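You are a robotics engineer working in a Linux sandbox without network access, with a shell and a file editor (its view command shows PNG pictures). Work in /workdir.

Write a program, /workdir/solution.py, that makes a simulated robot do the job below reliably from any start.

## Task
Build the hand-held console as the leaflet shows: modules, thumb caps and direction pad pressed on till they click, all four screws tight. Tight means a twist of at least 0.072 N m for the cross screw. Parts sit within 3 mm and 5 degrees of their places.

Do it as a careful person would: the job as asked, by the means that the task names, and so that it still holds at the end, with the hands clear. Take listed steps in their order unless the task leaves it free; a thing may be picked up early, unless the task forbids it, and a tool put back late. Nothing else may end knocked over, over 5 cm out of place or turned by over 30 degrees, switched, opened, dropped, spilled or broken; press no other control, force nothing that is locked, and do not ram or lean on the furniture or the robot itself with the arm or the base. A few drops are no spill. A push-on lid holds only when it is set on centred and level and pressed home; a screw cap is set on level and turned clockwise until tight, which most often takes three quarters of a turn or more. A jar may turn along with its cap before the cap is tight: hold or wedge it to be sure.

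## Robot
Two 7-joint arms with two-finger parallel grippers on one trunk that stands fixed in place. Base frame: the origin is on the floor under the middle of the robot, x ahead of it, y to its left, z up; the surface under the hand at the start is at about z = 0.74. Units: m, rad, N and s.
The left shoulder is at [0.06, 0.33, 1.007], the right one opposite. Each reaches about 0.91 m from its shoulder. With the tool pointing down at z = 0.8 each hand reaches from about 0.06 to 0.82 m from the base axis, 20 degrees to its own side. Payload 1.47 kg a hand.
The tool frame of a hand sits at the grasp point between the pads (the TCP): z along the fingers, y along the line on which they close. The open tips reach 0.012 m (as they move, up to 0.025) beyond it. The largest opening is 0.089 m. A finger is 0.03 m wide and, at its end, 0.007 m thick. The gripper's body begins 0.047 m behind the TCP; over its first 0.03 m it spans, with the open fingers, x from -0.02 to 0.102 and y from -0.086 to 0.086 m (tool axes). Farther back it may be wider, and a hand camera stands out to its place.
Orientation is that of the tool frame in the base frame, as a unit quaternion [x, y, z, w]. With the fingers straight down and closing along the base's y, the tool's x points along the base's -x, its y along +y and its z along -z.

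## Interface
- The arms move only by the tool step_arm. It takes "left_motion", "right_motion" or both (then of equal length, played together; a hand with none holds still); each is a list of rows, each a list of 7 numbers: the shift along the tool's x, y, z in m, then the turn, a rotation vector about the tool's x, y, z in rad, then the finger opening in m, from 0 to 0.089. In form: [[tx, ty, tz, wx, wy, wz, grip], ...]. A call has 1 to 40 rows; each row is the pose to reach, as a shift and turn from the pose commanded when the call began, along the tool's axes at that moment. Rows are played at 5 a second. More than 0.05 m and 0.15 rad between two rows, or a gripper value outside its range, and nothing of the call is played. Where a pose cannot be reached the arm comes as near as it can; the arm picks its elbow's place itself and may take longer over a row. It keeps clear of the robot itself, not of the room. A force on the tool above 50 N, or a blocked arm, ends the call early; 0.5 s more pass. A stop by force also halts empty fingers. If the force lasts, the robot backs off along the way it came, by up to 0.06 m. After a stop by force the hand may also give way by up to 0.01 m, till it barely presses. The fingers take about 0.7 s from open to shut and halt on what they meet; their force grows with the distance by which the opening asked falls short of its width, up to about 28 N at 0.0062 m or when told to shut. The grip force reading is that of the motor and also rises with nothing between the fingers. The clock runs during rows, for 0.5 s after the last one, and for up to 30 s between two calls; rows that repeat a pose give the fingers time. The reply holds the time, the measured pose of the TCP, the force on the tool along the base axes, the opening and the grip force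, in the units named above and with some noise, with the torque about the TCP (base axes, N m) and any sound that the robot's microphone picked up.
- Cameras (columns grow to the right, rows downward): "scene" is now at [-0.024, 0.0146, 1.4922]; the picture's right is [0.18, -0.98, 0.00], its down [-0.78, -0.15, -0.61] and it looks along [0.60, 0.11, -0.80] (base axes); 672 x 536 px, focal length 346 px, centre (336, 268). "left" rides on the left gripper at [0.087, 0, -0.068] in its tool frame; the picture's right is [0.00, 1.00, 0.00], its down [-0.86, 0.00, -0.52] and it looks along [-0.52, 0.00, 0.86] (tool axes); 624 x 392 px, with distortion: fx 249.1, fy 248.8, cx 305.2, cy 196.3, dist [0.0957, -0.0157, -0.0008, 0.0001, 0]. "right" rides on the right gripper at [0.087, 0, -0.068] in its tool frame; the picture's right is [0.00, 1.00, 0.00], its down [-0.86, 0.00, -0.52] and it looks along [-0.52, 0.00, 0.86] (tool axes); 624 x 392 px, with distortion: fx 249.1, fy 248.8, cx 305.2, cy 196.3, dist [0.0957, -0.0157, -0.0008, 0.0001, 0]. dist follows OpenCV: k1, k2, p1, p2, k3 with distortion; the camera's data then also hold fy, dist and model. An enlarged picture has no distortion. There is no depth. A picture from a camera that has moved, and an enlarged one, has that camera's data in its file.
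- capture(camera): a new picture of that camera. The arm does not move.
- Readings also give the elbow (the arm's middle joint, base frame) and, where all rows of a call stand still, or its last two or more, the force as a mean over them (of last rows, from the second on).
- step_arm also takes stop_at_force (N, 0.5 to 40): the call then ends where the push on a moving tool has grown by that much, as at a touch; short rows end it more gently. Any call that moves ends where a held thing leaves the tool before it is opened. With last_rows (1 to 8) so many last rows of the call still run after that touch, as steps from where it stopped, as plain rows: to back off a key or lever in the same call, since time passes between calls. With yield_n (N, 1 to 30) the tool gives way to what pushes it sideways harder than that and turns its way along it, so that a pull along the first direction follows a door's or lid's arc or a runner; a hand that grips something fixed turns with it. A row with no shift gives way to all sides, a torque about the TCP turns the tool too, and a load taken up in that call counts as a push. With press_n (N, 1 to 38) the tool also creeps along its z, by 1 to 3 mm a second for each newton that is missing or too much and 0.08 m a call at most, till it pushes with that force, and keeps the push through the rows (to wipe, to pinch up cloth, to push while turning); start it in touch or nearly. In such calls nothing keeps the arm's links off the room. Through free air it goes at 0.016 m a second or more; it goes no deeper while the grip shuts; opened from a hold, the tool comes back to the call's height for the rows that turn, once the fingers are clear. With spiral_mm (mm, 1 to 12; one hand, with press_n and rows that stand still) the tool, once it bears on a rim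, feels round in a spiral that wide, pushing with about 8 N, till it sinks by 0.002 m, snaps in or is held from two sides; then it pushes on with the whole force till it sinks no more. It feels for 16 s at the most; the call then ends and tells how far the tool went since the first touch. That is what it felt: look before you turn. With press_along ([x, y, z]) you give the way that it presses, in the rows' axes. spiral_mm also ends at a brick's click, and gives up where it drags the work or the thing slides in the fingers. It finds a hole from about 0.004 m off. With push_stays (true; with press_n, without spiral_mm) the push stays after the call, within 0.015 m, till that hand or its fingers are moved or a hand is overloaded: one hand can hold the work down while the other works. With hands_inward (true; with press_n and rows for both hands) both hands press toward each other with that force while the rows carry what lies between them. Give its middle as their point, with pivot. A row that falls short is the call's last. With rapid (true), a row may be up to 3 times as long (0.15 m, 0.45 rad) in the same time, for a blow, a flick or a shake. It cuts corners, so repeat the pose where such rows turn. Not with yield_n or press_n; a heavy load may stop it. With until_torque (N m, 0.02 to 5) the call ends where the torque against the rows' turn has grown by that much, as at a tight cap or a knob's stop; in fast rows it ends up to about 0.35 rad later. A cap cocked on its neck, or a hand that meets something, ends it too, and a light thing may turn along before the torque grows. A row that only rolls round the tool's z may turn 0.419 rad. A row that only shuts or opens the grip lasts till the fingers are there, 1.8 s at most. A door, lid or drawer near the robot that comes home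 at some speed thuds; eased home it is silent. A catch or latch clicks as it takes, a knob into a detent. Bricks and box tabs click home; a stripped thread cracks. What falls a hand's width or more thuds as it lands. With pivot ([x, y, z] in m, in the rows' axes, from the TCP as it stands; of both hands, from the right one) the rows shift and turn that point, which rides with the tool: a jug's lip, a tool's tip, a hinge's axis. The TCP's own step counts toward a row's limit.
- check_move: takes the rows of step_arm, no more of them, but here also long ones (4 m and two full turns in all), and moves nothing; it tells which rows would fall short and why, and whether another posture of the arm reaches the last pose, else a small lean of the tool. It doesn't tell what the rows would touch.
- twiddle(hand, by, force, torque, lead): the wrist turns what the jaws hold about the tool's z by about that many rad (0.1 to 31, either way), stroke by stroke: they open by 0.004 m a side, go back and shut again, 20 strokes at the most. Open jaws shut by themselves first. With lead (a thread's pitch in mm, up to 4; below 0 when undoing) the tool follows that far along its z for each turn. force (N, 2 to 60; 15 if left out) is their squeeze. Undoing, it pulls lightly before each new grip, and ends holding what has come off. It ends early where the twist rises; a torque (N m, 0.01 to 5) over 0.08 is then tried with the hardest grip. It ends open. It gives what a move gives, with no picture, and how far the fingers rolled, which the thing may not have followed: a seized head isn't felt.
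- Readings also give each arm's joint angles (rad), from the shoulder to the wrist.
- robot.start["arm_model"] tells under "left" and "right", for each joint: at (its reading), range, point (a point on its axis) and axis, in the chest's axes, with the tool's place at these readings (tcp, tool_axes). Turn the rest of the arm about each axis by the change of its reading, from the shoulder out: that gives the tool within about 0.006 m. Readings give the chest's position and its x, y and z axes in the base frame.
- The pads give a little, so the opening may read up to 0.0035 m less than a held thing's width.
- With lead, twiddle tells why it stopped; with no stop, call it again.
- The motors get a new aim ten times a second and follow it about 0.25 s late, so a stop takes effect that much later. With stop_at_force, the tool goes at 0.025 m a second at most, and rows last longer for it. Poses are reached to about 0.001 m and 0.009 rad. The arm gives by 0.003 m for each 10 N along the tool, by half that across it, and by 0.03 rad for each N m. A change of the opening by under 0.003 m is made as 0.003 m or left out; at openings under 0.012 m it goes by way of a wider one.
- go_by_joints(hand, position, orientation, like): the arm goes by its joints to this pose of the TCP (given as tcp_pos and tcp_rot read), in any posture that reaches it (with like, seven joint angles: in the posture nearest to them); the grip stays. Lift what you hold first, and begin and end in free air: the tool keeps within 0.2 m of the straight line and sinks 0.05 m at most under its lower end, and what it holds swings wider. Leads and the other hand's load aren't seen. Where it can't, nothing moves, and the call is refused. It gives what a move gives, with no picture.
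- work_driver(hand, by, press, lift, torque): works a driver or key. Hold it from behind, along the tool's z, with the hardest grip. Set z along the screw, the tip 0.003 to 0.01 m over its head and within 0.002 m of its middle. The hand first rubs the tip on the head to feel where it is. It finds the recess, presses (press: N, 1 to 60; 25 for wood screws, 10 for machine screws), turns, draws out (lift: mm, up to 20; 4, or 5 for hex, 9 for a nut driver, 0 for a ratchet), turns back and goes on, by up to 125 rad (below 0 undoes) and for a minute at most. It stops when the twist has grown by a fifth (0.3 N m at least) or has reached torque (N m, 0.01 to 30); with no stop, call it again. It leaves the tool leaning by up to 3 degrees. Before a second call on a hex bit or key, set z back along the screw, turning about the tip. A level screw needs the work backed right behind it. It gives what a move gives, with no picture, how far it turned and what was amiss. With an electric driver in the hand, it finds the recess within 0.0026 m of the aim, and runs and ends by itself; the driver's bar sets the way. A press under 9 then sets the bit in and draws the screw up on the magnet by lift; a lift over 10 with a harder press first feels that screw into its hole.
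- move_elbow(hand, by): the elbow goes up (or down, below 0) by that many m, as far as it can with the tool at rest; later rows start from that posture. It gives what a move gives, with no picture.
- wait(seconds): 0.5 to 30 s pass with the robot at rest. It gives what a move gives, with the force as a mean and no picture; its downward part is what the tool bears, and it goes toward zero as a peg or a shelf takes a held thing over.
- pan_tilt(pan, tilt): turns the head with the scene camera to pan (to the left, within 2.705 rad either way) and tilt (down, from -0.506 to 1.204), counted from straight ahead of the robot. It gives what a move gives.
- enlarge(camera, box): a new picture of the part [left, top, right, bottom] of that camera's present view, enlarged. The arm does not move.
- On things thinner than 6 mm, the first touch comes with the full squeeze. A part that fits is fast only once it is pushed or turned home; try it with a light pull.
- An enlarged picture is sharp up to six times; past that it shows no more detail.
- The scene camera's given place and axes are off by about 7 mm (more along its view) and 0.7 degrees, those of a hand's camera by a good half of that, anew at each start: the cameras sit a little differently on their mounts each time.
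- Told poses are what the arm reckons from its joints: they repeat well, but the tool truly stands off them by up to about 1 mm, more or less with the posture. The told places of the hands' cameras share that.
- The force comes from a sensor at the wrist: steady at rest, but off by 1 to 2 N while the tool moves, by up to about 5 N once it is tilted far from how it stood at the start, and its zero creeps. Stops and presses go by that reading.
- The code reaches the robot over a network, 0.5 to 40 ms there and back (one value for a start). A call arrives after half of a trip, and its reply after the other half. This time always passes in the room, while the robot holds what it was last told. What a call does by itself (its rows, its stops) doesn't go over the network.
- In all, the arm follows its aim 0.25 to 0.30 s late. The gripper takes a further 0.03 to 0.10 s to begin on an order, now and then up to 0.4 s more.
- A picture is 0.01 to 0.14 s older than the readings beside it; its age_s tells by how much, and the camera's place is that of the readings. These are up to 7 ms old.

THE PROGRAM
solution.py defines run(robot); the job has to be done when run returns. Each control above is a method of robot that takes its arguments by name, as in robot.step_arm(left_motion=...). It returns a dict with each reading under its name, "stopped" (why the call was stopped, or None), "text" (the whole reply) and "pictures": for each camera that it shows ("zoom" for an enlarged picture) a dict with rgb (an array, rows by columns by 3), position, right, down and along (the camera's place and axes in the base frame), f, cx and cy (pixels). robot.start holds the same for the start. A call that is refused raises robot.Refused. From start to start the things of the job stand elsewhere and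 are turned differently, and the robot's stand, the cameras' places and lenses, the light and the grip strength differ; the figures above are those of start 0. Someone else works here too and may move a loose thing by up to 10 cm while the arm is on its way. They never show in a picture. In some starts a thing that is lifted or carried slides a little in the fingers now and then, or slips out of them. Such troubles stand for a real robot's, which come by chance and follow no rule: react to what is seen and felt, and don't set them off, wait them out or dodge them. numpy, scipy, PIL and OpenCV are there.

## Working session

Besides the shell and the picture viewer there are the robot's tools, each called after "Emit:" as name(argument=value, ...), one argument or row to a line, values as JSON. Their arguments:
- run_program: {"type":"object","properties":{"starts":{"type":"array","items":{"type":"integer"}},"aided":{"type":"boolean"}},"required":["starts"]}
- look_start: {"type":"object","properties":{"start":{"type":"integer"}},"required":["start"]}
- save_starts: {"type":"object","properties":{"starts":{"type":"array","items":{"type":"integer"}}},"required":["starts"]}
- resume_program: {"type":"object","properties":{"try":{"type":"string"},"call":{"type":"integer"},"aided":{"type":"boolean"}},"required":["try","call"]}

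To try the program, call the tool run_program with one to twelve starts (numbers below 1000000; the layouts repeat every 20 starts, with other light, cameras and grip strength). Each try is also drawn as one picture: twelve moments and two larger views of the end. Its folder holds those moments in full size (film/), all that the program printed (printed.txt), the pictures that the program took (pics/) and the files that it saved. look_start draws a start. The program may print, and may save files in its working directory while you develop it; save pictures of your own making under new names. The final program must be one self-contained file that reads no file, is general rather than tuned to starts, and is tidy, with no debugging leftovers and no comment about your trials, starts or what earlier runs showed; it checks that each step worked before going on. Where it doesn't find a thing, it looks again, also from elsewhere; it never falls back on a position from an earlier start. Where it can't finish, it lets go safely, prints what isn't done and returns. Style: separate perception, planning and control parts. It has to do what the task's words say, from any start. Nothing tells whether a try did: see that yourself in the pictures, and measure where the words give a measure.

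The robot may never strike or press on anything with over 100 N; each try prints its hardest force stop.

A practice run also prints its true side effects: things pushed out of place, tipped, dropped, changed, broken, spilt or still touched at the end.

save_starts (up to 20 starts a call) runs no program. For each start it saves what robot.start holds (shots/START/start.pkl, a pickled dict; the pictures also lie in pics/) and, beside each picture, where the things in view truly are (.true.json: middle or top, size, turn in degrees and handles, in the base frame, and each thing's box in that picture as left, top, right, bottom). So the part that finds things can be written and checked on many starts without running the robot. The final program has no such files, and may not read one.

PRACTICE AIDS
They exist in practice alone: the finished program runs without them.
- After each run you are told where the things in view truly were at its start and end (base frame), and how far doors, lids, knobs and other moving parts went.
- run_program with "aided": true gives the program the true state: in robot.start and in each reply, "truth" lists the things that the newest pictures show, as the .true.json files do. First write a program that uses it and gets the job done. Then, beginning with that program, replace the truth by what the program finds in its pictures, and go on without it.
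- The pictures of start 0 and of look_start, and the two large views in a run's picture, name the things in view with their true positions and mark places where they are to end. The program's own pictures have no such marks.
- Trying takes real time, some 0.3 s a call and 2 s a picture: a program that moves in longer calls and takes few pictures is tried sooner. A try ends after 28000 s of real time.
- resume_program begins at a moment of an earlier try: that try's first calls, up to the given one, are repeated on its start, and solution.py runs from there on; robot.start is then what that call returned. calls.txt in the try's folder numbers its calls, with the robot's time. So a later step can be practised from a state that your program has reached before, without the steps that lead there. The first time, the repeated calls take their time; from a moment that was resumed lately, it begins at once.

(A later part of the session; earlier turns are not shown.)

```bash
cd /workdir; wc -l src/*.py; cat src/a_geometry.py src/b_models.py
```

```text
    99 src/a_geometry.py
   274 src/b_models.py
   255 src/c_vision.py
   325 src/d_survey.py
   487 src/e_planning.py
   323 src/f_control.py
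   701 src/g_job.py
  2464 total
"""Builds the hand-held console of the leaflet with a two-armed robot.

Parts of this file: geometry, part models, perception, planning, control and the job itself.
Lengths are in metres, except in the part models, which are written in millimetres.
"""
import itertools

import cv2
import numpy as np
from scipy.optimize import least_squares
from scipy.spatial.transform import Rotation

# ======================================================================== geometry

MM = 0.001
UP = np.array([0.0, 0.0, 1.0])


def unit(v):
    v = np.asarray(v, float)
    return v / np.maximum(np.linalg.norm(v, axis=-1, keepdims=True), 1e-12)


def wrap(angle, period=2 * np.pi):
    return (angle + period / 2) % period - period / 2


def rotation(axis, angle):
    x, y, z = axis
    k = np.array([[0, -z, y], [z, 0, -x], [-y, x, 0]])
    return np.eye(3) + np.sin(angle) * k + (1 - np.cos(angle)) * (k @ k)


def frame(rot=None, pos=(0, 0, 0)):
    t = np.eye(4)
    t[:3, :3] = np.eye(3) if rot is None else rot
    t[:3, 3] = pos
    return t


def shift(x=0.0, y=0.0, z=0.0):
    return frame(None, (x, y, z))


def turn_x(angle):
    return frame(rotation((1, 0, 0), angle))


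def turn_y(angle):
    return frame(rotation((0, 1, 0), angle))


def turn_z(angle):
    return frame(rotation((0, 0, 1), angle))


def flat(x, y, z, yaw):
    return shift(x, y, z) @ turn_z(yaw)


def twist(six):
    """The frame given by a shift and a rotation vector."""
    return frame(Rotation.from_rotvec(six[3:]).as_matrix(), six[:3])


def untwist(t):
    return np.r_[t[:3, 3], Rotation.from_matrix(t[:3, :3]).as_rotvec()]


def inverse(t):
    return frame(t[:3, :3].T, -t[:3, :3].T @ t[:3, 3])


def apply(t, points):
    return np.asarray(points, float) @ t[:3, :3].T + t[:3, 3]


def yaw_of(t):
    return float(np.arctan2(t[1, 0], t[0, 0]))


def tilt_of(t):
    return float(np.arccos(np.clip(t[2, 2], -1, 1)))


def levelled(t):
    return flat(*t[:3, 3], yaw_of(t))


def spun(pose, toward):
    """The pose turned about its own z until its x points as near as can be along the given direction."""
    x, y, _ = np.asarray(toward) @ pose[:3, :3]
    return pose @ turn_z(np.arctan2(y, x))


def apart(a, b):
    """Distance between two frames in the plane of the bench."""
    return float(np.linalg.norm(a[:2, 3] - b[:2, 3]))


# ======================================================================== part models
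# A part's frame has its origin in the middle of its underside. In the finished console x points to
# the player's right and y away from the player.

ALWAYS, OUTWARD, INWARD = 0, 1, -1


def outline_line(a, b, z, seen=ALWAYS, weight=1.0):
    """Points on a level edge from a to b, whose outside lies to the right."""
    a, b = np.array(a, float), np.array(b, float)
    length = np.linalg.norm(b - a)
    count = int(np.clip(length / 2.0, 2, 26))
    margin = min(0.25, 1.5 / length)
    along = unit(b - a)
    return [(*(a + s * (b - a)), z, along[1], -along[0], seen, weight)
            for s in np.linspace(margin, 1 - margin, count)]


def outline_polygon(corners, z, seen=ALWAYS, weight=1.0):
    return [point for a, b in zip(corners, corners[1:] + corners[:1])
            for point in outline_line(a, b, z, seen, weight)]


def outline_rect(x, y, length, width, z, seen=ALWAYS, weight=1.0):
    corners = [(x + sx * length / 2, y + sy * width / 2) for sx, sy in ((-1, -1), (1, -1), (1, 1), (-1, 1))]
    return outline_polygon(corners, z, seen, weight)


def outline_circle(x, y, diameter, z, seen=ALWAYS, weight=1.0, least=10):
    angles = np.linspace(0, 2 * np.pi, int(np.clip(diameter * 1.6, least, 40)), endpoint=False)
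    return [(x + diameter / 2 * np.cos(a), y + diameter / 2 * np.sin(a), z, np.cos(a), np.sin(a), seen, weight)
            for a in angles]


def box(x, y, length, width, bottom, top):
    return x, y, length / 2, width / 2, bottom, top, 0


def cylinder(x, y, diameter, bottom, top):
    return x, y, diameter / 2, diameter / 2, bottom, top, 1


def both_sides(make, places):
    return [item for x, y in places for side in (-1, 1) for item in make(side * x, y)]


class Shape:
    """The visible edges and the solid blocks of a part, with what helps to recognise it.

    `body` is the shape that is fitted in free space, and `own` its pose in this one's frame.
    """

    def __init__(self, name, size, edges, solids, period=2 * np.pi, tint=None, rests=(0,)):
        edges = np.array(edges, float)
        self.name = name
        self.size = np.array(size) * MM
        self.radius = float(np.hypot(*self.size[:2]) / 2)
        self.points = edges[:, :3] * MM
        self.normals = np.c_[edges[:, 3:5], np.zeros(len(edges))]
        self.tangents = np.cross(UP, self.normals)
        self.seen = edges[:, 5]
        self.weights = edges[:, 6]
        self.solids = np.array(solids, float) * ([MM] * 6 + [1])
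        self.period = period
        self.tint = tint
        self.rests = np.array(rests) * MM
        self.body, self.own = self, np.eye(4)

    def edges(self, pose, eye):
        """Edge points and their directions in the base frame, and which of them face the eye."""
        points = apply(pose, self.points)
        facing = np.sum(unit(eye - points) * (self.normals @ pose[:3, :3].T), axis=1)
        return points, self.tangents @ pose[:3, :3].T, (self.seen == ALWAYS) | (facing * self.seen > 0.2)


SCREW_HOLES = [(sx * 110.65, sy * 45.65) for sx, sy in ((-1, -1), (1, 1), (1, -1), (-1, 1))]
CORNERS = [(110.65, -45.65), (110.65, 45.65)]
STUDS = [(94, -22), (94, 30), (20, -22), (20, 33)]
BUTTONS = [(86, -8.4), (86, -23.6), (78.4, -16), (93.6, -16)]

BACK = Shape(
    "back shell", (240, 110, 39),
    outline_rect(0, 0, 240.2, 110.1, 14) + outline_rect(0, 0, 234.1, 104.1, 13.8)
    + both_sides(lambda x, y: outline_rect(x, y, 5.2, 5.2, 39.1, weight=2), CORNERS)
    + both_sides(lambda x, y: outline_circle(x, y, 6.85, 13), STUDS)
    + both_sides(lambda x, y: outline_circle(x, y, 32, 6.6, weight=0.3), [(57.5, -31)])
    + outline_rect(0, 7, 64.6, 40, 7, weight=0.3),
    [box(0, 0, 240, 110, 0, 3), box(0, -53.5, 240, 3, 0, 14), box(0, 53.5, 240, 3, 0, 14),
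     box(-118.5, 0, 3, 110, 0, 14), box(118.5, 0, 3, 110, 0, 14)]
    + both_sides(lambda x, y: [box(x, y, 12, 12, 0, 39)], CORNERS)
    + both_sides(lambda x, y: [cylinder(x, y, 7, 0, 13)], STUDS + [(64, 4)]),
    tint="pale")

BOARD = Shape(
    "main board", (204, 64, 32),
    outline_rect(0, 0, 204, 64.1, 1.5)
    + both_sides(lambda x, y: outline_circle(x, y, 4.5, 1.7, weight=2), [(64, 0)])
    + outline_rect(-23.75, 17, 37.2, 4.9, 8.6) + outline_rect(-23.75, -17, 37.2, 4.9, 8.6)
    + outline_rect(33.15, 14, 21.9, 4.9, 8.6) + outline_rect(33.15, -14, 21.9, 4.9, 8.6)
    + outline_rect(7.95, 0, 13.9, 25.8, 11.1)
    + both_sides(lambda x, y: outline_rect(x, y, 15.9, 15.7, 13.6), [(86, 19)])
    + outline_circle(-86, -16, 18.1, 10.1) + outline_circle(-86, -16, 10, 22.1)
    + outline_circle(86, -16, 28.6, 1.7, OUTWARD)
    + [point for x, y in BUTTONS for point in outline_circle(x, y, 8.5, 32.1)],
    [box(0, 0, 204, 64, 0, 1.6), box(7.95, 0, 14, 26, 1.6, 11), cylinder(86, -16, 28.6, 1.6, 28),
     cylinder(-86, -16, 18, 1.6, 10), cylinder(-86, -16, 10, 1.6, 22)]
    + [box(x, side * y, length, 4.9, 1.6, 8.6) for x, y, length in ((-23.75, 17, 37.2), (33.15, 14, 21.9))
       for side in (-1, 1)]
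    + [cylinder(x, y, 8.5, 28, 32) for x, y in BUTTONS]
    + both_sides(lambda x, y: [box(x, y, 16, 16, 1.6, 13.6), cylinder(x, y, 4, 13, 31)], [(86, 19)])
    + both_sides(lambda x, y: [box(x, y, 9, 9, 1.6, 24.5)], [(47.5, 26.5), (47.5, -26.5)]),
    tint="green", rests=(14, 0))

FRONT = Shape(
    "front shell", (240, 110, 28),
    outline_rect(0, 0, 240.2, 109.9, 28) + outline_rect(0, 4, 94.2, 54.1, 28.2)
    + both_sides(lambda x, y: outline_circle(x, y, 31, 28.2), [(86, -12)])
    + both_sides(lambda x, y: outline_circle(x, y, 21.7, 28.2), [(86, 23)])
    + both_sides(lambda x, y: outline_circle(x, y, 5.5, 28.3, weight=2), CORNERS),
    [box(0, -39, 240, 32, 0, 28), box(0, 43, 240, 24, 0, 28), box(-83.5, 0, 73, 110, 0, 28),
     box(83.5, 0, 73, 110, 0, 28)],
    tint="teal")

SCREEN = Shape(
    "screen", (100, 58, 6),
    outline_rect(0, 0, 99.2, 57.4, 6.1) + outline_rect(0, 0, 99.8, 58, 0, OUTWARD, 0.5),
    [box(0, 0, 100, 58, 0, 6)], period=np.pi, tint="dark", rests=(14, 0))

BATTERY = Shape(
    "battery", (60, 36, 9.4),
    outline_rect(0, 0, 58, 34.8, 9.4) + outline_rect(0, 0, 59.9, 36, 0, OUTWARD, 0.5)
    + outline_line((-21.6, -17), (-21.6, 17), 9.4, weight=0.5),
    [box(0, 0, 60, 36, 0, 9)], tint="yellow")

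SPEAKER = Shape(
    "speaker", (28, 28, 8.6),
    outline_circle(0, 0, 27.9, 8.6) + outline_circle(0, 0, 24.8, 8.6, weight=0.5),
    [cylinder(0, 0, 28, 0, 8.6)], period=0, tint="dark")

PROCESSOR = Shape(
    "processor module", (40, 40, 15),
    outline_rect(0, 0, 40, 40, 7.6) + outline_rect(0, -17.6, 10.1, 3.15, 7.7, weight=2)
    + [point for fin in np.linspace(-9.475, 9.475, 6) for x in (fin - 0.525, fin + 0.525)
       for point in outline_line((x, -10), (x, 10), 14.6, weight=0.3)],
    [box(0, 0, 40, 40, 6, 7.6), box(0, 0, 20, 20, 7.6, 14.6)], tint="blue")

AMPLIFIER = Shape(
    "amplifier module", (24, 34, 15),
    outline_rect(0, 0, 24, 34, 7.6) + outline_rect(0, -14.6, 10.1, 3.15, 7.7, weight=2)
    + both_sides(lambda x, y: outline_circle(x, y, 6.9, 14.4), [(4.4, 3)]),
    [box(0, 0, 24, 34, 6, 7.6)] + both_sides(lambda x, y: [cylinder(x, y, 6.9, 7.6, 14.4)], [(4.4, 3)]),
    tint="red")

CAP = Shape(
    "thumb cap", (19, 19, 15),
    outline_circle(0, 0, 19, 15) + outline_circle(0, 0, 14.8, 0, OUTWARD, 0.5),
    [cylinder(0, 0, 19, 12.5, 15), cylinder(0, 0, 14.8, 0, 13)], period=0, tint="dark")

PAD = Shape(
    "direction pad", (27, 27, 14),
    [point for k in range(4) for a, b, z in (((4.3, -4.3), (13.5, -4.3), 14), ((13.5, -4.3), (13.5, 4.3), 13.4),
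                                            ((13.5, 4.3), (4.3, 4.3), 14))
     for point in outline_line(*apply(turn_z(k * np.pi / 2), [(*a, 0), (*b, 0)])[:, :2], z)],
    [box(0, 0, 27, 8.6, 6, 13.6), box(0, 0, 8.6, 27, 6, 13.6), cylinder(0, 0, 16.5, 0, 6)],
    period=np.pi / 2, tint="orange")

LEAFLET_LEAN = np.radians(28)
LEAFLET = Shape(
    "leaflet", (60, 420, 260),
    [point for y in (-210, -105, 0, 105) for point in outline_line((0, y), (0, y + 105), 0)]
    + [(z * np.tan(LEAFLET_LEAN), side * 210, z, 0, side, ALWAYS, 4) for z in (6, 12, 18, 24) for side in (-1, 1)],
    [box(75, 0, 150, 430, 0, 300)])


class Turned(Shape):
    """A round thing about its own z. Its flanks, given as heights and radii, show as outlines from any side."""

    def __init__(self, name, size, rims, flanks, spacing, solids):
        super().__init__(name, size, rims, solids, period=0)
        self.flanks = np.array([(z, r0 + (z - z0) * (r1 - r0) / (z1 - z0), (r1 - r0) / (z1 - z0))
                                for flank in flanks for (z0, r0), (z1, r1) in zip(flank, flank[1:])
                                for z in np.arange(z0 + min(spacing, z1 - z0) / 2, z1, spacing)]) * [MM, MM, 1]
        self.weights = np.r_[self.weights, np.ones(2 * len(self.flanks))]

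    def edges(self, pose, eye):
        points, tangents, visible = super().edges(pose, eye)
        x, y, z = apply(inverse(pose), eye)
        heights, radii, slopes = np.tile(self.flanks, (2, 1)).T
        grazing = (radii + slopes * (z - heights)) / max(np.hypot(x, y), 1e-6)
        angles = np.arctan2(y, x) + np.repeat((-1, 1), len(self.flanks)) * np.arccos(np.clip(grazing, -1, 1))
        outward = np.c_[np.cos(angles), np.sin(angles), np.zeros(len(angles))]
        return (np.r_[points, apply(pose, outward * radii[:, None] + heights[:, None] * UP)],
                np.r_[tangents, unit(UP + slopes[:, None] * outward) @ pose[:3, :3].T],
                np.r_[visible, np.abs(grazing) < 0.95])


class Lying(Shape):
    """A round thing at rest on the bench, seen from above: a level shape whose x runs from its tip to its back."""

    def __init__(self, turned, own, size, solids, tint):
        points, tangents, visible = turned.edges(own, UP)
        visible &= ~hidden(points, UP, turned.solids, own)
        rows = [(*point / MM, *unit(np.cross(tangent, UP))[:2], ALWAYS, 1)
                for point, tangent in zip(points[visible], tangents[visible])]
        super().__init__(turned.name, size, rows, solids, tint=tint)
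        self.body, self.own = turned, own


def finger_reach(width):
    """How far the finger tips stand beyond the TCP at this opening."""
    return float(np.sqrt(0.055 ** 2 - (width / 2 - 0.009) ** 2) - 0.030)


def gripper_solids(width):
    """The fingers and their links in the tool frame."""
    half, tip = width / 2 / MM, finger_reach(width) / MM
    solids = [solid for side in (-1, 1) for solid in (
        box(0, side * (half + 3.5), 31, 8, tip - 38, tip + 0.5),
        box(0, side * (half + 10.5), 19, 8, tip - 48, tip - 8.5),
        box(0, side * (half / 2 + 28), 30, half + 50, -50, tip - 42))]
    return np.array(solids, float) * ([MM] * 6 + [1])


def hidden(points, eye, solids, pose, inset=0.4 * MM):
    """Which points lie behind one of the solids, seen from the eye."""
    local = inverse(pose)
    start = apply(local, points)[:, None]
    ray = apply(local, eye) - start
    ray = np.where(np.abs(ray) < 1e-9, 1e-9, ray)
    centre = np.c_[solids[:, :2], solids[:, 4:6].mean(axis=1)]
    half = np.c_[solids[:, 2:4], (solids[:, 5] - solids[:, 4]) / 2] - inset
    ends = np.sort([(centre - half - start) / ray, (centre + half - start) / ray], axis=0)
    enter, leave = np.maximum(ends[0].max(axis=2), 0), np.minimum(ends[1].min(axis=2), 1)
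    offset, level = (start - centre)[..., :2], ray[..., :2]
    nearest = np.clip(-(offset * level).sum(axis=2) / (level ** 2).sum(axis=2), enter, leave)
    through_round = np.linalg.norm(offset + nearest[..., None] * level, axis=2) < half[:, 0]
    return ((enter < leave) & ((solids[:, 6] == 0) | through_round)).any(axis=1)


def clearance(points, solids, pose):
    """The least distance from the points to the solids; below zero inside."""
    local = apply(inverse(pose), points)[:, None]
    side = np.abs(local[..., :2] - solids[:, :2])
    gap_box = side - solids[:, 2:4]
    gap_box = np.linalg.norm(np.maximum(gap_box, 0), axis=2) + np.minimum(gap_box.max(axis=2), 0)
    gap = np.where(solids[:, 6] > 0, np.linalg.norm(side, axis=2) - solids[:, 2], gap_box)
    rise = np.maximum(local[..., 2] - solids[:, 5], solids[:, 4] - local[..., 2])
    return float((np.hypot(np.maximum(gap, 0), np.maximum(rise, 0)) + np.minimum(np.maximum(gap, rise), 0)).min())


SCREW_TIP, SCREW_TOP = -9.5 * MM, 2.5 * MM
SCREW = Turned(
    "screw", (9, 9, 12),
    outline_circle(0, 0, 8.9, -1.5, OUTWARD, least=20) + outline_circle(0, 0, 8.9, 1.1, OUTWARD, least=20)
    + outline_circle(0, 0, 7.35, 2.5, weight=0.5, least=20) + outline_circle(0, 0, 5.7, 2.5, weight=0.5, least=20)
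    + outline_circle(0, 0, 3.4, -9.5, OUTWARD, 0.7),
    [[(-8.4, 2.35), (-2.8, 2.35)], [(-1.55, 4.45), (1.2, 4.45)]], 0.75, [cylinder(0, 0, 8.6, -1.5, 2.2)])
LYING_SCREW = Lying(SCREW, shift(z=4.74 * MM) @ turn_y(np.radians(71.3)), (20, 9, 9), [box(-3.5, 0, 13, 9, 0, 9)],
                    "metal")

DRIVER_TIP = -103.3 * MM
BLADE_RIM = outline_circle(0, 0, 6, -87.7, OUTWARD, 3, least=20)
BLADE_FLANKS = [[(-103, 1.2), (-101.5, 2.4), (-99, 2.9), (-88, 2.9)], [(-87, 3), (-6, 3)]]
HANDLE_FLANK = [(0, 10), (1.5, 11.8), (4.5, 13), (9, 13.1), (15, 12.3), (23, 12.5), (30, 13.8), (40, 15.5), (50, 16.2),
                (86, 16.5), (92, 16.2), (96, 15), (99, 12.3), (101, 8.5)]
DRIVER_SOLIDS = [cylinder(0, 0, 5.6, -98, 0), cylinder(0, 0, 23.6, 2, 36), cylinder(0, 0, 29.5, 38, 93)]
BLADE = Turned("blade", (6, 6, 103), BLADE_RIM, BLADE_FLANKS, 2.5, DRIVER_SOLIDS)
DRIVER = Turned(
    "screwdriver", (33, 33, 205),
    BLADE_RIM + outline_circle(0, 0, 24.6, 23.4, OUTWARD) + outline_circle(0, 0, 32, 85.7, OUTWARD),
    BLADE_FLANKS + [HANDLE_FLANK], 2.5, DRIVER_SOLIDS)
LYING_DRIVER = Lying(DRIVER, shift(z=11.3 * MM) @ turn_y(np.radians(86.3)), (205, 33, 32),
                     [box(-52, 0, 100, 6, 0, 14), box(50, 0, 104, 32, 0, 31)], "yellow")
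```

```bash
cd /workdir; cat src/e_planning.py
```

```text
# ======================================================================== planning: arms and grips

DOWN = np.diag([1.0, -1.0, -1.0, 1.0])
CAMERA_LEAN = np.arctan2(0.5175, 0.8557)
CAMERA = shift(0.087, 0, -0.068) @ turn_y(-CAMERA_LEAN) @ turn_z(np.pi / 2)
WIDE_OPEN = 0.089
SHOULDER_RADIUS, POST_ROOM = 0.165, 0.225
BENCH = 0.74
ABOVE_ALL = BENCH + 0.066
BODY = np.array([(x, y, z) for x in (-0.025, 0.105) for y in (-0.086, 0, 0.086) for z in (-0.047, -0.08)]
                + [(0.125, y, z) for y in (-0.05, 0.05) for z in (-0.06, -0.12)]
                + [(0.056 * np.cos(a), 0.056 * np.sin(a), z) for a in np.arange(12) * np.pi / 6
                   for z in (-0.077, -0.12, -0.18, -0.24, -0.3)])


def finger_points(width):
    """Points on the outside of both fingers, in the tool frame."""
    half, tip = width / 2, finger_reach(width)
    ends = [(x, y, 0.0 if abs(x) < 0.014 else -0.002) for x in np.linspace(-0.015, 0.015, 11) for y in (0, 0.0035, 0.007)]
    backs = [(x, 0.0145, z) for x in np.linspace(-0.0095, 0.0095, 5) for z in (-0.009, -0.02)]
    return np.array([(x, side * (half + y), tip + z) for x, y, z in ends + backs for side in (-1, 1)])


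def corners_of(shape):
    return np.array(list(itertools.product((-0.5, 0.5), (-0.5, 0.5), (0, 1)))) * shape.size


def equivalents(shape, pose, steps=12):
    """The poses in which the part looks the same."""
    period = shape.period or 2 * np.pi / steps
    return [pose @ turn_z(k * period) for k in range(int(round(2 * np.pi / period)))]


class Kinematics:
    """One arm's joints, from the model that the robot gives."""

    def __init__(self, model, chest):
        self.axes = unit(model["axis"]) @ chest[:3, :3].T
        self.points = apply(chest, model["point"])
        self.at = np.array(model["at"])
        self.low, self.high = np.array(model["range"]).T
        self.tool = chest @ frame(Rotation.from_matrix(np.array(model["tool_axes"]).T).as_matrix(), model["tcp"])
        self.shoulder = self.points[0]
        self.posts = np.array([self.shoulder, self.shoulder * [1, -1, 1], self.shoulder * [-1, 0, 1]])[:, :2]
        self.barred = []

    def forward(self, joints):
        """The tool's pose, and a point on each joint's axis with that axis."""
        rot, pos = np.eye(3), np.zeros(3)
        points, axes = np.empty((7, 3)), np.empty((7, 3))
        for k, (point, axis, angle) in enumerate(zip(self.points, self.axes, joints - self.at)):
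            points[k], axes[k] = rot @ point + pos, rot @ axis
            rot = rot @ rotation(axis, angle)
            pos = points[k] - rot @ point
        return frame(rot, pos) @ self.tool, points, axes

    def seed(self, pose):
        wrist = pose[:3, 3] - 0.247 * pose[:3, 2] - self.shoulder
        joints = np.array([np.sign(self.axes[0, 2]) * np.arctan2(wrist[1], wrist[0]), 0.3, 0, 1.5, 0, 1.3, 0])
        tool, _, axes = self.forward(joints)
        rest = tool[:3, :3].T @ pose[:3, :3]
        joints[6] = np.arctan2(rest[1, 0] - rest[0, 1], rest[0, 0] + rest[1, 1]) * np.sign(axes[6] @ tool[:3, 2])
        return joints

    def solve(self, pose, seed=None):
        """Joint angles for the pose, with the elbow up; None where there are none."""
        if np.linalg.norm(pose[:3, 3] - 0.2 * pose[:3, 2] - self.shoulder) > 0.79:
            return None
        joints = self.seed(pose) if seed is None else np.array(seed, float)
        for _ in range(50):
            tool, points, axes = self.forward(joints)
            miss = np.r_[pose[:3, 3] - tool[:3, 3], 0.3 * Rotation.from_matrix(pose[:3, :3] @ tool[:3, :3].T).as_rotvec(),
                         -0.004 * joints[2]]
            jacobian = np.vstack([np.cross(axes, tool[:3, 3] - points).T, 0.3 * axes.T, 0.004 * np.eye(7)[2]])
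            change = np.linalg.solve(jacobian.T @ jacobian + 1e-5 * np.eye(7), jacobian.T @ miss)
            joints = wrap(joints + change * min(1.0, 0.4 / max(np.abs(change).max(), 1e-9)))
            joints[3] = np.clip(joints[3] % (2 * np.pi), 0.45, 3.3) if joints[3] < -2 else max(joints[3], 0.45)
            if np.abs(change).max() < 1e-3:
                break
        within = np.all((joints > self.low + 0.03) & (joints < self.high - 0.03))
        return joints if within and np.linalg.norm(miss[:6]) < 1 * MM else None

    def strain(self, pose):
        """How awkward the pose is for the arm; infinite where it should not be tried."""
        joints = self.solve(pose)
        if joints is None:
            return np.inf
        room = np.minimum(joints - self.low, self.high - joints)
        points = self.forward(joints)[1]
        wrist = np.r_[points[[4, 6]], apply(pose, [(0, 0, -0.07)])]
        off_posts = np.linalg.norm(wrist[:, None, :2] - self.posts, axis=2).min()
        if joints[3] < 0.6 or room.min() < 0.1 or points[3:6, 2].min() < BENCH + 0.13 or off_posts < POST_ROOM:
            return np.inf
        refusals = sum(apart(pose, other) < 0.12 and pose[:3, 2] @ other[:3, 2] > 0.85 for other in self.barred)
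        return float(3 * np.clip(0.5 - room, 0, None).sum() + 3 * max(0.0, 1.0 - joints[3])
                     + 2 * max(0.0, 0.35 - abs(joints[5])) + 0.1 * abs(joints[6]) + 0.1 * abs(joints[4])
                     + 30 * max(0.0, POST_ROOM + 0.05 - off_posts) + 3 * refusals)

    def route(self, start, goal, depth=3):
        """Postures between which joint motion keeps the tool near the straight line."""
        middle = self.forward((start + goal) / 2)[0]
        straight = (self.forward(start)[0][:3, 3] + self.forward(goal)[0][:3, 3]) / 2
        away = middle[:3, 3] - straight
        if depth and (np.linalg.norm(away) > 0.06 or away[2] < -0.008):
            via = self.solve(frame(middle[:3, :3], straight), (start + goal) / 2)
            if via is not None:
                return self.route(start, via, depth - 1) + self.route(via, goal, depth - 1)
        return [goal]


class Room:
    """What the hands have to keep off: the bench and the leaflet at its back."""

    def __init__(self):
        self.foot, self.half_width = flat(0.78, 0.1, BENCH, 0), 2.0

    def gaps(self, points):
        """How far the points are in front of the leaflet's face, or beside it."""
        local = apply(inverse(self.foot @ turn_y(LEAFLET_LEAN)), points)
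        return np.maximum(-local[..., 0], np.abs(local[..., 1]) - self.half_width)

    def gap(self, points):
        return float(self.gaps(points).min())

    def crowding(self, tool, width):
        """By how much the gripper at this pose comes nearer to the leaflet than it should; infinite on the bench."""
        body = apply(tool, BODY)
        if body[:, 2].min() < BENCH + 0.031:
            return np.inf
        return max(0.0, 0.008 - self.gap(body), 0.003 - self.gap(apply(tool, finger_points(width))))

    def admits(self, tool, width):
        return self.crowding(tool, width) == 0


class Grip:
    """A way to take a part: where the finger tips are in the part's frame, and how far apart.

    At a yaw of zero the fingers close along the part's y. A lean turns the tool about that line, a roll across it.
    `edge` is how far from the middle of the fingers' ends the part is taken, `axle` the height of a lying round part.
    """

    def __init__(self, x, y, tips, yaw, width, play=12, edge=0, lean=0.0, roll=0.0, axle=None, risk=0.0):
        self.tips, self.width = tips * MM, width * MM
        self.opening = min(WIDE_OPEN, self.width + play * MM)
        self.slant = float(np.hypot(lean, roll))
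        self.cost = risk + 2 * self.slant
        tool = (flat(x * MM, y * MM, 0, yaw) @ DOWN @ turn_y(lean) @ turn_x(roll)
                @ shift(-edge * MM, 0, -finger_reach(self.width)))
        lack = self.tips - apply(tool, np.r_[finger_points(self.width), finger_points(self.opening)])[:, 2].min()
        aside = 0.0 if axle is None else (axle * MM - lack) * np.tan(roll)
        self.tool = shift(z=lack) @ turn_z(yaw) @ shift(y=aside) @ turn_z(-yaw) @ tool

    def footprint(self):
        """Points of the part's frame that the fingers sweep or lean over, with a margin."""
        ys = np.linspace(self.width / 2, self.opening / 2 + 0.0095, 12)
        return apply(self.tool, [(x, side * y, finger_reach(self.width) - back) for x in np.linspace(-0.017, 0.017, 24)
                                 for y in ys for side in (-1, 1) for back in (0, 0, 0.012)])


def either_way(x, y, tips, yaw, width, play=12, leans=(0,), rolls=(0,), edge=9):
    """A grip with the camera on one side or the other. A leaning one takes the part near the lower finger corner."""
    return [Grip(x, y, tips, yaw + turn, width, play, -edge * np.sign(lean), lean, roll)
            for turn in (0, np.pi) for lean in leans for roll in rolls]


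def looking_at(point, distance, yaw, slant=0.0):
    """The tool's pose at which the camera has the point a little above the middle of its picture.

    Without a slant the camera is right over the point; with one it stands off to the tool's x.
    """
    rot = turn_z(yaw) @ DOWN @ turn_y(CAMERA_LEAN - 0.17 - slant)
    sight = (rot @ CAMERA)[:3, :3] @ [0, -np.sin(0.17), np.cos(0.17)]
    return frame(rot[:3, :3], np.asarray(point) - distance * sight - rot[:3, :3] @ CAMERA[:3, 3])


def spread_out(poses, count):
    """Some of the poses, as differently turned as can be."""
    turns = Rotation.from_matrix([pose[:3, :3] for pose in poses])
    axes = np.array([pose[:3, 2] for pose in poses])
    nearest, chosen = np.full(len(poses), np.inf), [0]
    while len(chosen) < min(count, len(poses)):
        last = chosen[-1]
        other = (turns * turns[last].inv()).magnitude() + np.linalg.norm(axes - axes[last], axis=1)
        nearest = np.minimum(nearest, other)
        chosen.append(int(np.argmax(nearest)))
    return [poses[k] for k in chosen]


def free_places(survey, room, size, margin, yaws):
    """Level poses at which a thing of this size stands on bare bench, with the room left round each."""
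    places = np.stack(np.meshgrid(np.arange(0.28, 0.68, 0.008), np.arange(-0.3, 0.45, 0.008)), axis=-1).reshape(-1, 2)
    radius = min(size[1] / 2, 0.014)
    xs, ys = (np.linspace(radius - s / 2, s / 2 - radius, int(s / 0.012) + 1) for s in size[:2])
    spots = np.array([(x, y, 0) for x in xs for y in ys])
    for yaw in yaws:
        spare = room[survey.plan.cells(places[:, None] + apply(turn_z(yaw), spots)[:, :2])].min(axis=1) - radius
        yield yaw, places[spare > margin], spare[spare > margin]


def relay_places(survey, shape, pose, shoulders):
    """Free places for a part that both hands reach, the best first."""
    room = survey.room(without=[(shape, pose)])
    found = []
    for yaw, places, spare in free_places(survey, room, shape.size, 0.012, np.radians(np.arange(0, 180, 30))):
        reach = np.linalg.norm(places[:, None] - np.array(shoulders)[:, :2], axis=2)
        cost = (10 * np.clip(np.maximum(reach - 0.58, 0.36 - reach), 0, None).sum(axis=1)
                + 30 * np.clip(0.045 - spare, 0, None) + 0.5 * np.linalg.norm(places - pose[:2, 3], axis=1)
                + 20 * np.clip(survey.front_edge() + 0.06 + shape.radius / 2 - places[:, 0], 0, None))
        if len(places):
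            found += [(cost.min(), flat(*places[np.argmin(cost)], survey.height, yaw + turn)) for turn in (0, np.pi)]
    return sorted(found, key=lambda entry: entry[0])


def work_spot(survey, seen_at, shoulders):
    """Where the back shell is best built on: within reach of the nearer hand for sure, and of both if possible."""
    room = survey.room(without=[(BACK, seen_at)])
    near, far = sorted(shoulders, key=lambda shoulder: np.linalg.norm(shoulder - seen_at[:3, 3]))
    best = np.inf, seen_at
    here = [(yaw_of(seen_at), seen_at[None, :2, 3], np.array([0.03]))]
    options = free_places(survey, room, BACK.size, 0.012, yaw_of(seen_at) + np.radians(np.arange(-90, 90, 10)))
    for moved, (yaw, places, spare) in enumerate(itertools.chain(here, options)):
        if not len(places):
            continue
        corners, ends = (places[:, None] + apply(turn_z(yaw), points)[:, :2]
                         for points in (corners_of(BACK)[::2], [(-0.086, 0, 0), (0.086, 0, 0)]))
        first, second = np.linalg.norm(corners - near[:2], axis=2), np.linalg.norm(ends - far[:2], axis=2)
        cost = (40 * np.clip(np.maximum(first - 0.68, 0.29 - first), 0, None).max(axis=1)
                + np.clip(15 * np.maximum(second - 0.65, 0.33 - second).max(axis=1), 0, 0.9) + 0.5 * second.max(axis=1)
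                + 20 * np.clip(survey.front_edge() + 0.05 - corners[..., 0].min(axis=1), 0, None)
                + 30 * np.clip(0.032 - spare, 0, None) + 0.05 * abs(wrap(yaw - yaw_of(seen_at))) + 0.1 * bool(moved))
        if cost.min() < best[0]:
            best = cost.min(), flat(*places[np.argmin(cost)], seen_at[2, 3], yaw)
    return best[1]

# ======================================================================== planning: the steps of the leaflet

QUARTER = np.pi / 2
LEANS = (0, 0.3, -0.3, 0.6, -0.6)


class Step:
    """One part and its seat in the console.

    `guide` is the fitted part that the seat belongs to, `entry` the height over the seat at which the part
    first meets it, and `slack` the height up to which a part that has come to rest counts as gone in. A part that
    clicks home has a `crown`, the point on its top where it may be pressed, and the `forces` that it takes while
    it is held. A `snug` one has to be felt into its sockets.
    """

    def __init__(self, shape, seat, guide, grips, entry, slack=2.0, crown=None, forces=(), snug=False):
        self.shape, self.seat, self.guide, self.grips = shape, shift(*np.array(seat) * MM), guide, grips
        self.entry, self.slack, self.forces, self.snug = entry * MM, slack * MM, forces, snug
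        self.crown = None if crown is None else np.array(crown) * MM

    def seats(self):
        """The poses in the console that the part may be brought to."""
        return [seat @ inverse(self.shape.own) for seat in equivalents(self.shape.body, self.seat, 24)]


def two_ways(tips, along_y, along_x, **slants):
    return either_way(0, 0, tips, 0, along_y, **slants) + either_way(0, 0, tips, QUARTER, along_x, **slants)


def screw_grips(leans, turns=(0,), skews=(0,)):
    """Grips on a lying screw's head, near a finger corner. Fingers that come askew turn the screw as they close."""
    grips = []
    for turn, skew, lean in itertools.product(turns, skews, leans):
        tips, edge = (-0.2, 3 / np.tan(2 * lean) - 14.5 * np.sign(lean)) if lean else (0.9, -11.5)
        grips += [Grip(0, 0, tips, turn + skew, 9, 10 - 16 * abs(roll) + 4 * abs(skew), edge, lean, roll, 4.7, 2 * abs(skew))
                  for roll in ((0,) if skew else (0, 0.12, -0.12))]
    return grips


INNER_STEPS = [
    *(Step(SPEAKER, (x, -31, 3), BACK, [Grip(0, 0, 3.8, 0, 28)], 4) for x in (-57.5, 57.5)),
    Step(BATTERY, (0, 7, 3), BACK, two_ways(3.8, 36, 60), 4),
    Step(BOARD, (0, 4, 13), BACK, either_way(86, -16, 15, QUARTER, 28.6), 7),
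    Step(AMPLIFIER, (33.15, 4, 15.8), BOARD, either_way(-6, 0, 2.5, 0, 34), 6, 3.5, (0, 3, 14.4), (17, 21), True),
    Step(PROCESSOR, (-23.75, 4, 15.8), BOARD, either_way(0, 0, 2.5, 0, 40), 6, 3.5, (0, 0, 14.6), (17, 21), True),
    Step(SCREEN, (0, 4, 31.5), BOARD, either_way(0, 0, 1, 0, 58), 5),
    Step(FRONT, (0, 0, 14), BACK, either_way(0, -39, 21.5, 0, 32, 16), 26, 4.5),
]
SCREW_STEPS = [Step(LYING_SCREW, (x, y, 48.2), FRONT, screw_grips([0]), 3.3, 2.0) for x, y in SCREW_HOLES]
OUTER_STEPS = [
    Step(PAD, (-86, -12, 35.3), FRONT, [Grip(0, 0, 9, 0, 27)], 7, 3.5, (0, 0, 14), (10, 19)),
    *(Step(CAP, (x, 23, 36), FRONT, [Grip(0, 0, 10.5, 0, 19)], 9, 4, (0, 0, 15), (6, 11)) for x in (-86, 86)),
]
LOOSE_GRIPS = {
    BACK: either_way(0, -53.5, 4.5, 0, 3, 20) + either_way(0, 53.5, 4.5, 0, 3, 14),
    SPEAKER: [Grip(0, 0, 1.5, 0, 28, edge=-9 * np.sign(lean), lean=lean) for lean in LEANS],
    BATTERY: two_ways(1.5, 36, 60, leans=LEANS),
    BOARD: [grip for yaw in (QUARTER, QUARTER - 0.7, QUARTER + 0.7)
            for grip in either_way(86, -16, 15, yaw, 28.6, leans=LEANS, edge=4)],
    AMPLIFIER: two_ways(1.5, 34, 24, leans=LEANS),
    PROCESSOR: two_ways(1.5, 40, 40, leans=LEANS),
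    SCREEN: either_way(0, 0, 1, 0, 58, leans=LEANS, edge=13),
    FRONT: either_way(0, -39, 12, 0, 32, 16, leans=LEANS) + either_way(0, 43, 12, 0, 24, 16, leans=LEANS),
    PAD: [Grip(0, 0, 6, 0, 27, edge=-9 * np.sign(lean), lean=lean) for lean in LEANS],
    CAP: [Grip(0, 0, 6, 0, 19, edge=-9 * np.sign(lean), lean=lean) for lean in LEANS],
    LYING_SCREW: screw_grips(LEANS + (0.8, -0.8), (0, np.pi), (0, 0.45, -0.45, 0.85, -0.85)),
    LYING_DRIVER: [Grip(15, 0, 2 - 3 * abs(roll), 0, 27, 12 - 10 * abs(roll), roll=roll, axle=12.3)
                   for roll in (0, 0.15, -0.15, 0.27, -0.27, 0.38, -0.38)],
}
PLATE = 42 * MM
FROM_BEHIND = shift(z=74.5 * MM) @ turn_x(np.pi)
HANDLE_WIDTH, SHANK_WIDTH = 32 * MM, 6 * MM


def tip_of(load):
    """The held screwdriver's tip in the tool frame."""
    return apply(load.hold @ LYING_DRIVER.own, (0, 0, DRIVER_TIP))


class Console:
    """Where the console stands and what has been fitted so far."""

    def __init__(self):
        self.pose = None
        self.fitted = []

    def blockers(self, but=None):
        return [(shape.solids, self.pose @ seat) for shape, seat in self.fitted if shape is not but]

    def seat_of(self, part):
        return next(seat for shape, seat in self.fitted if shape is part)

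    def pose_of(self, part):
        return self.pose @ self.seat_of(part)

    def gap(self, points):
        """How far the points are from the console and from all that stands out of it."""
        outline = np.array([box(0, 0, 0.24, 0.11, 0, 0.051)])
        return np.inf if self.pose is None else clearance(points, outline, self.pose)

    def beneath(self, pose, margin=0.0):
        """Whether the console stands under this place, or within the margin of it."""
        return self.gap([(*pose[:2, 3], BENCH + 0.025)]) < margin

    def holds(self, part, pose):
        """Whether such a part has been fitted about there."""
        return any(shape is part.body and apart(self.pose @ seat, pose) < 7 * MM for shape, seat in self.fitted)

    def remove(self, step):
        self.fitted = [(shape, seat) for shape, seat in self.fitted if not np.allclose(seat, step.seat)]

    def top_shell(self):
        return FRONT if any(shape is FRONT for shape, _ in self.fitted) else BACK

    def correct(self, part, seen_at):
        self.pose = seen_at @ inverse(self.seat_of(part))


class Way:
    """A way to move a part: by which hand and grip, from which of its like poses, to where and at what cost."""

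    def __init__(self, cost=np.inf, hand=None, grip=None, start=None, goal=None):
        self.cost, self.hand, self.grip, self.start, self.goal = cost, hand, grip, start, goal


def cheapest(ways):
    return min(ways, key=lambda way: way.cost, default=Way())


class Planner:
    """Chooses hands, grips and places to look from."""

    def __init__(self, hands, room, console):
        self.hands, self.room, self.console = hands, room, console
        self.failed_grasps = []

    def viewpoint(self, point, distance, hands):
        """A hand and a pose from which its camera looks down on the point."""
        ways = []
        for hand in hands:
            outward = np.arctan2(*(point - hand.arm.shoulder)[1::-1])
            far = 3 * np.linalg.norm(point - hand.arm.shoulder) + 0.2 * hand.parked
            for turn, slant in itertools.product((0, -0.7, 0.7, -1.5, 1.5, 3), (0, -0.3, 0.3, -0.6)):
                pose = hand.raised(looking_at(point, distance, outward + turn, slant))
                if self.room.admits(pose, WIDE_OPEN):
                    ways.append(Way(hand.arm.strain(pose) + far + 2 * abs(slant) + 0.05 * abs(turn), hand, goal=pose))
                    if ways[-1].cost < far + 0.25:
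                        break
        return cheapest(ways)

    def calibration_poses(self, hand, pose):
        """Poses from which the hand's camera sees a shell from many sides."""
        poses = [hand.raised(looking_at(apply(pose, (x, 0, 0)), distance, yaw, slant))
                 for x, distance, slant in ((0, 0.2, 0), (0.04, 0.21, 0.37), (-0.04, 0.21, 0.37), (0, 0.24, -0.35))
                 for yaw in np.radians([0, 45, -45, 90, -90, 135, -135, 180])]
        poses = [p for p in poses if self.room.admits(p, WIDE_OPEN) and hand.arm.strain(p) < 1.5]
        return sorted(spread_out(poses, 7), key=lambda p: hand.arm.solve(p)[6]) if poses else []

    def first_within_reach(self, hand, poses):
        """The first of the poses that the hand can take over the things on the bench, or else the last."""
        poses = [hand.raised(pose) for pose in poses]
        return next((p for p in poses if self.room.admits(p, hand.opening) and hand.arm.strain(p) < 3), poses[-1])

    def tool_cost(self, hand, tool, grip):
        crowding = max(self.room.crowding(tool, grip.opening), 0.006 - self.console.gap(apply(tool, BODY)))
        cost = np.inf if crowding > 0.008 else hand.arm.strain(tool)
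        return cost if np.isinf(cost) else 600 * crowding + max(cost, hand.arm.strain(shift(z=0.07) @ tool))

    def cramp(self, tool, opening):
        """The cost of fingers that come too near to the parts of the console."""
        fingers = apply(tool, finger_points(opening)) + 1.5 * MM * UP
        if self.console.gap(fingers) > 2 * MM:
            return 0.0
        return 1000 * max(0.0, 2 * MM - min(clearance(fingers, *blocker) for blocker in self.console.blockers()))

    def pick_cost(self, hand, pose, grip, clutter):
        tool = pose @ grip.tool
        cost = self.tool_cost(hand, tool, grip) + grip.cost
        if np.isfinite(cost):
            cost += self.cramp(tool, grip.opening)
        if clutter is not None and pose[2, 3] + grip.tips < BENCH + 0.02:
            cost += 200 * max(0.0, clutter.share(apply(pose, grip.footprint())) - 0.004)
        alike = [apart(tool, failed) < 0.015 and abs(tool[:3, 1] @ failed[:3, 1]) > 0.9 for failed in self.failed_grasps]
        return cost + 2 * sum(alike)

    def seat_cost(self, hand, seat, grip):
        return self.tool_cost(hand, seat @ grip.tool, grip) + self.cramp(seat @ grip.tool, grip.width + 6 * MM)

    def bench_cost(self, hand, place, grip):
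        return self.tool_cost(hand, place @ grip.tool, grip)

    def choose(self, found, goals, grips, cost_there, hands=None):
        """The cheapest way from where the part lies to one of the goals, which come with a cost each."""
        ways = []
        for hand, grip in itertools.product(hands or self.hands, grips):
            here = cheapest(Way(self.pick_cost(hand, pose, grip, found.clutter), start=pose)
                            for pose in equivalents(found.shape, found.pose))
            if here.cost < cheapest(ways).cost:
                there = cheapest(Way(cost + cost_there(hand, goal, grip), goal=goal) for cost, goal in goals)
                ways.append(Way(here.cost + there.cost + 0.1 * hand.parked, hand, grip, here.start, there.goal))
        return cheapest(ways)

    def to_seat(self, step, found):
        seats = [(0, self.console.pose @ seat) for seat in step.seats()]
        return self.choose(found, seats, step.grips, self.seat_cost)

    def bench_goals(self, shape, pose, survey):
        """Free places for the part that both hands reach, each with a cost."""
        places = relay_places(survey, shape, pose, [hand.arm.shoulder for hand in self.hands])
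        if shape.period == 0 and places:
            return [(places[0][0], place) for place in equivalents(shape, places[0][1])]
        return places

    def to_relay(self, step, found, survey):
        """The way to a free place on the bench from which the part is easily fitted."""
        goals = [(cost + self.to_seat(step, Found(found.shape, place)).cost, place)
                 for cost, place in self.bench_goals(found.shape, found.pose, survey)]
        return self.choose(found, [goal for goal in goals if np.isfinite(goal[0])], LOOSE_GRIPS[found.shape],
                           self.bench_cost)

    def aside(self, hand, survey):
        """Where the hand can lay down what it holds."""
        load = hand.load
        way = cheapest(Way(cost + self.bench_cost(hand, place, load.grip), goal=place)
                       for cost, place in self.bench_goals(load.shape, load.source, survey))
        return load.source if np.isinf(way.cost) else way.goal

    def upright(self, hand, point, tip):
        """The tool's pose, pointing down, that has the tip of what it holds at the point."""
        outward = np.arctan2(*(point - hand.arm.shoulder)[1::-1])
        poses = [flat(*point, outward + turn) @ DOWN @ shift(*-tip) for turn in (0, 0.8, -0.8)]
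        return cheapest(Way(hand.arm.strain(pose), goal=pose) for pose in poses)

    def driving_hand(self):
        """The hand that best reaches all four screws with the screwdriver."""
        tip = apply(inverse(FROM_BEHIND), (0, 0, DRIVER_TIP))
        points = [apply(self.console.pose @ step.seat, (0, 0, 0.03)) for step in SCREW_STEPS]
        return cheapest(Way(sum(min(50, self.upright(hand, point, tip).cost) for point in points)
                            - 2 * np.sign(hand.arm.shoulder[1]), hand) for hand in self.hands).hand

    def meeting(self, side_hand, rear_hand, beside):
        """Where the screwdriver is held for the hand that takes it by the neck and the one that takes it from behind."""
        ways = []
        toward = np.sign(rear_hand.arm.shoulder[1])
        for x, y, turn, rise, spin in itertools.product((0.4, 0.48), (-0.07, 0, 0.07), (0, 0.4, -0.4), (0.7, 1.0), (0, 0.5, -0.5)):
            pose = flat(x, y, BENCH + 0.19, toward * QUARTER + turn) @ turn_y(QUARTER - rise) @ turn_z(spin)
            cost = sum(hand.arm.strain(pose @ tool @ shift(z=-back))
                       for hand, tool in ((side_hand, beside), (rear_hand, FROM_BEHIND)) for back in (0, 0.1))
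            ways.append(Way(cost + abs(spin) + abs(turn), goal=pose))
        return cheapest(ways).goal
```

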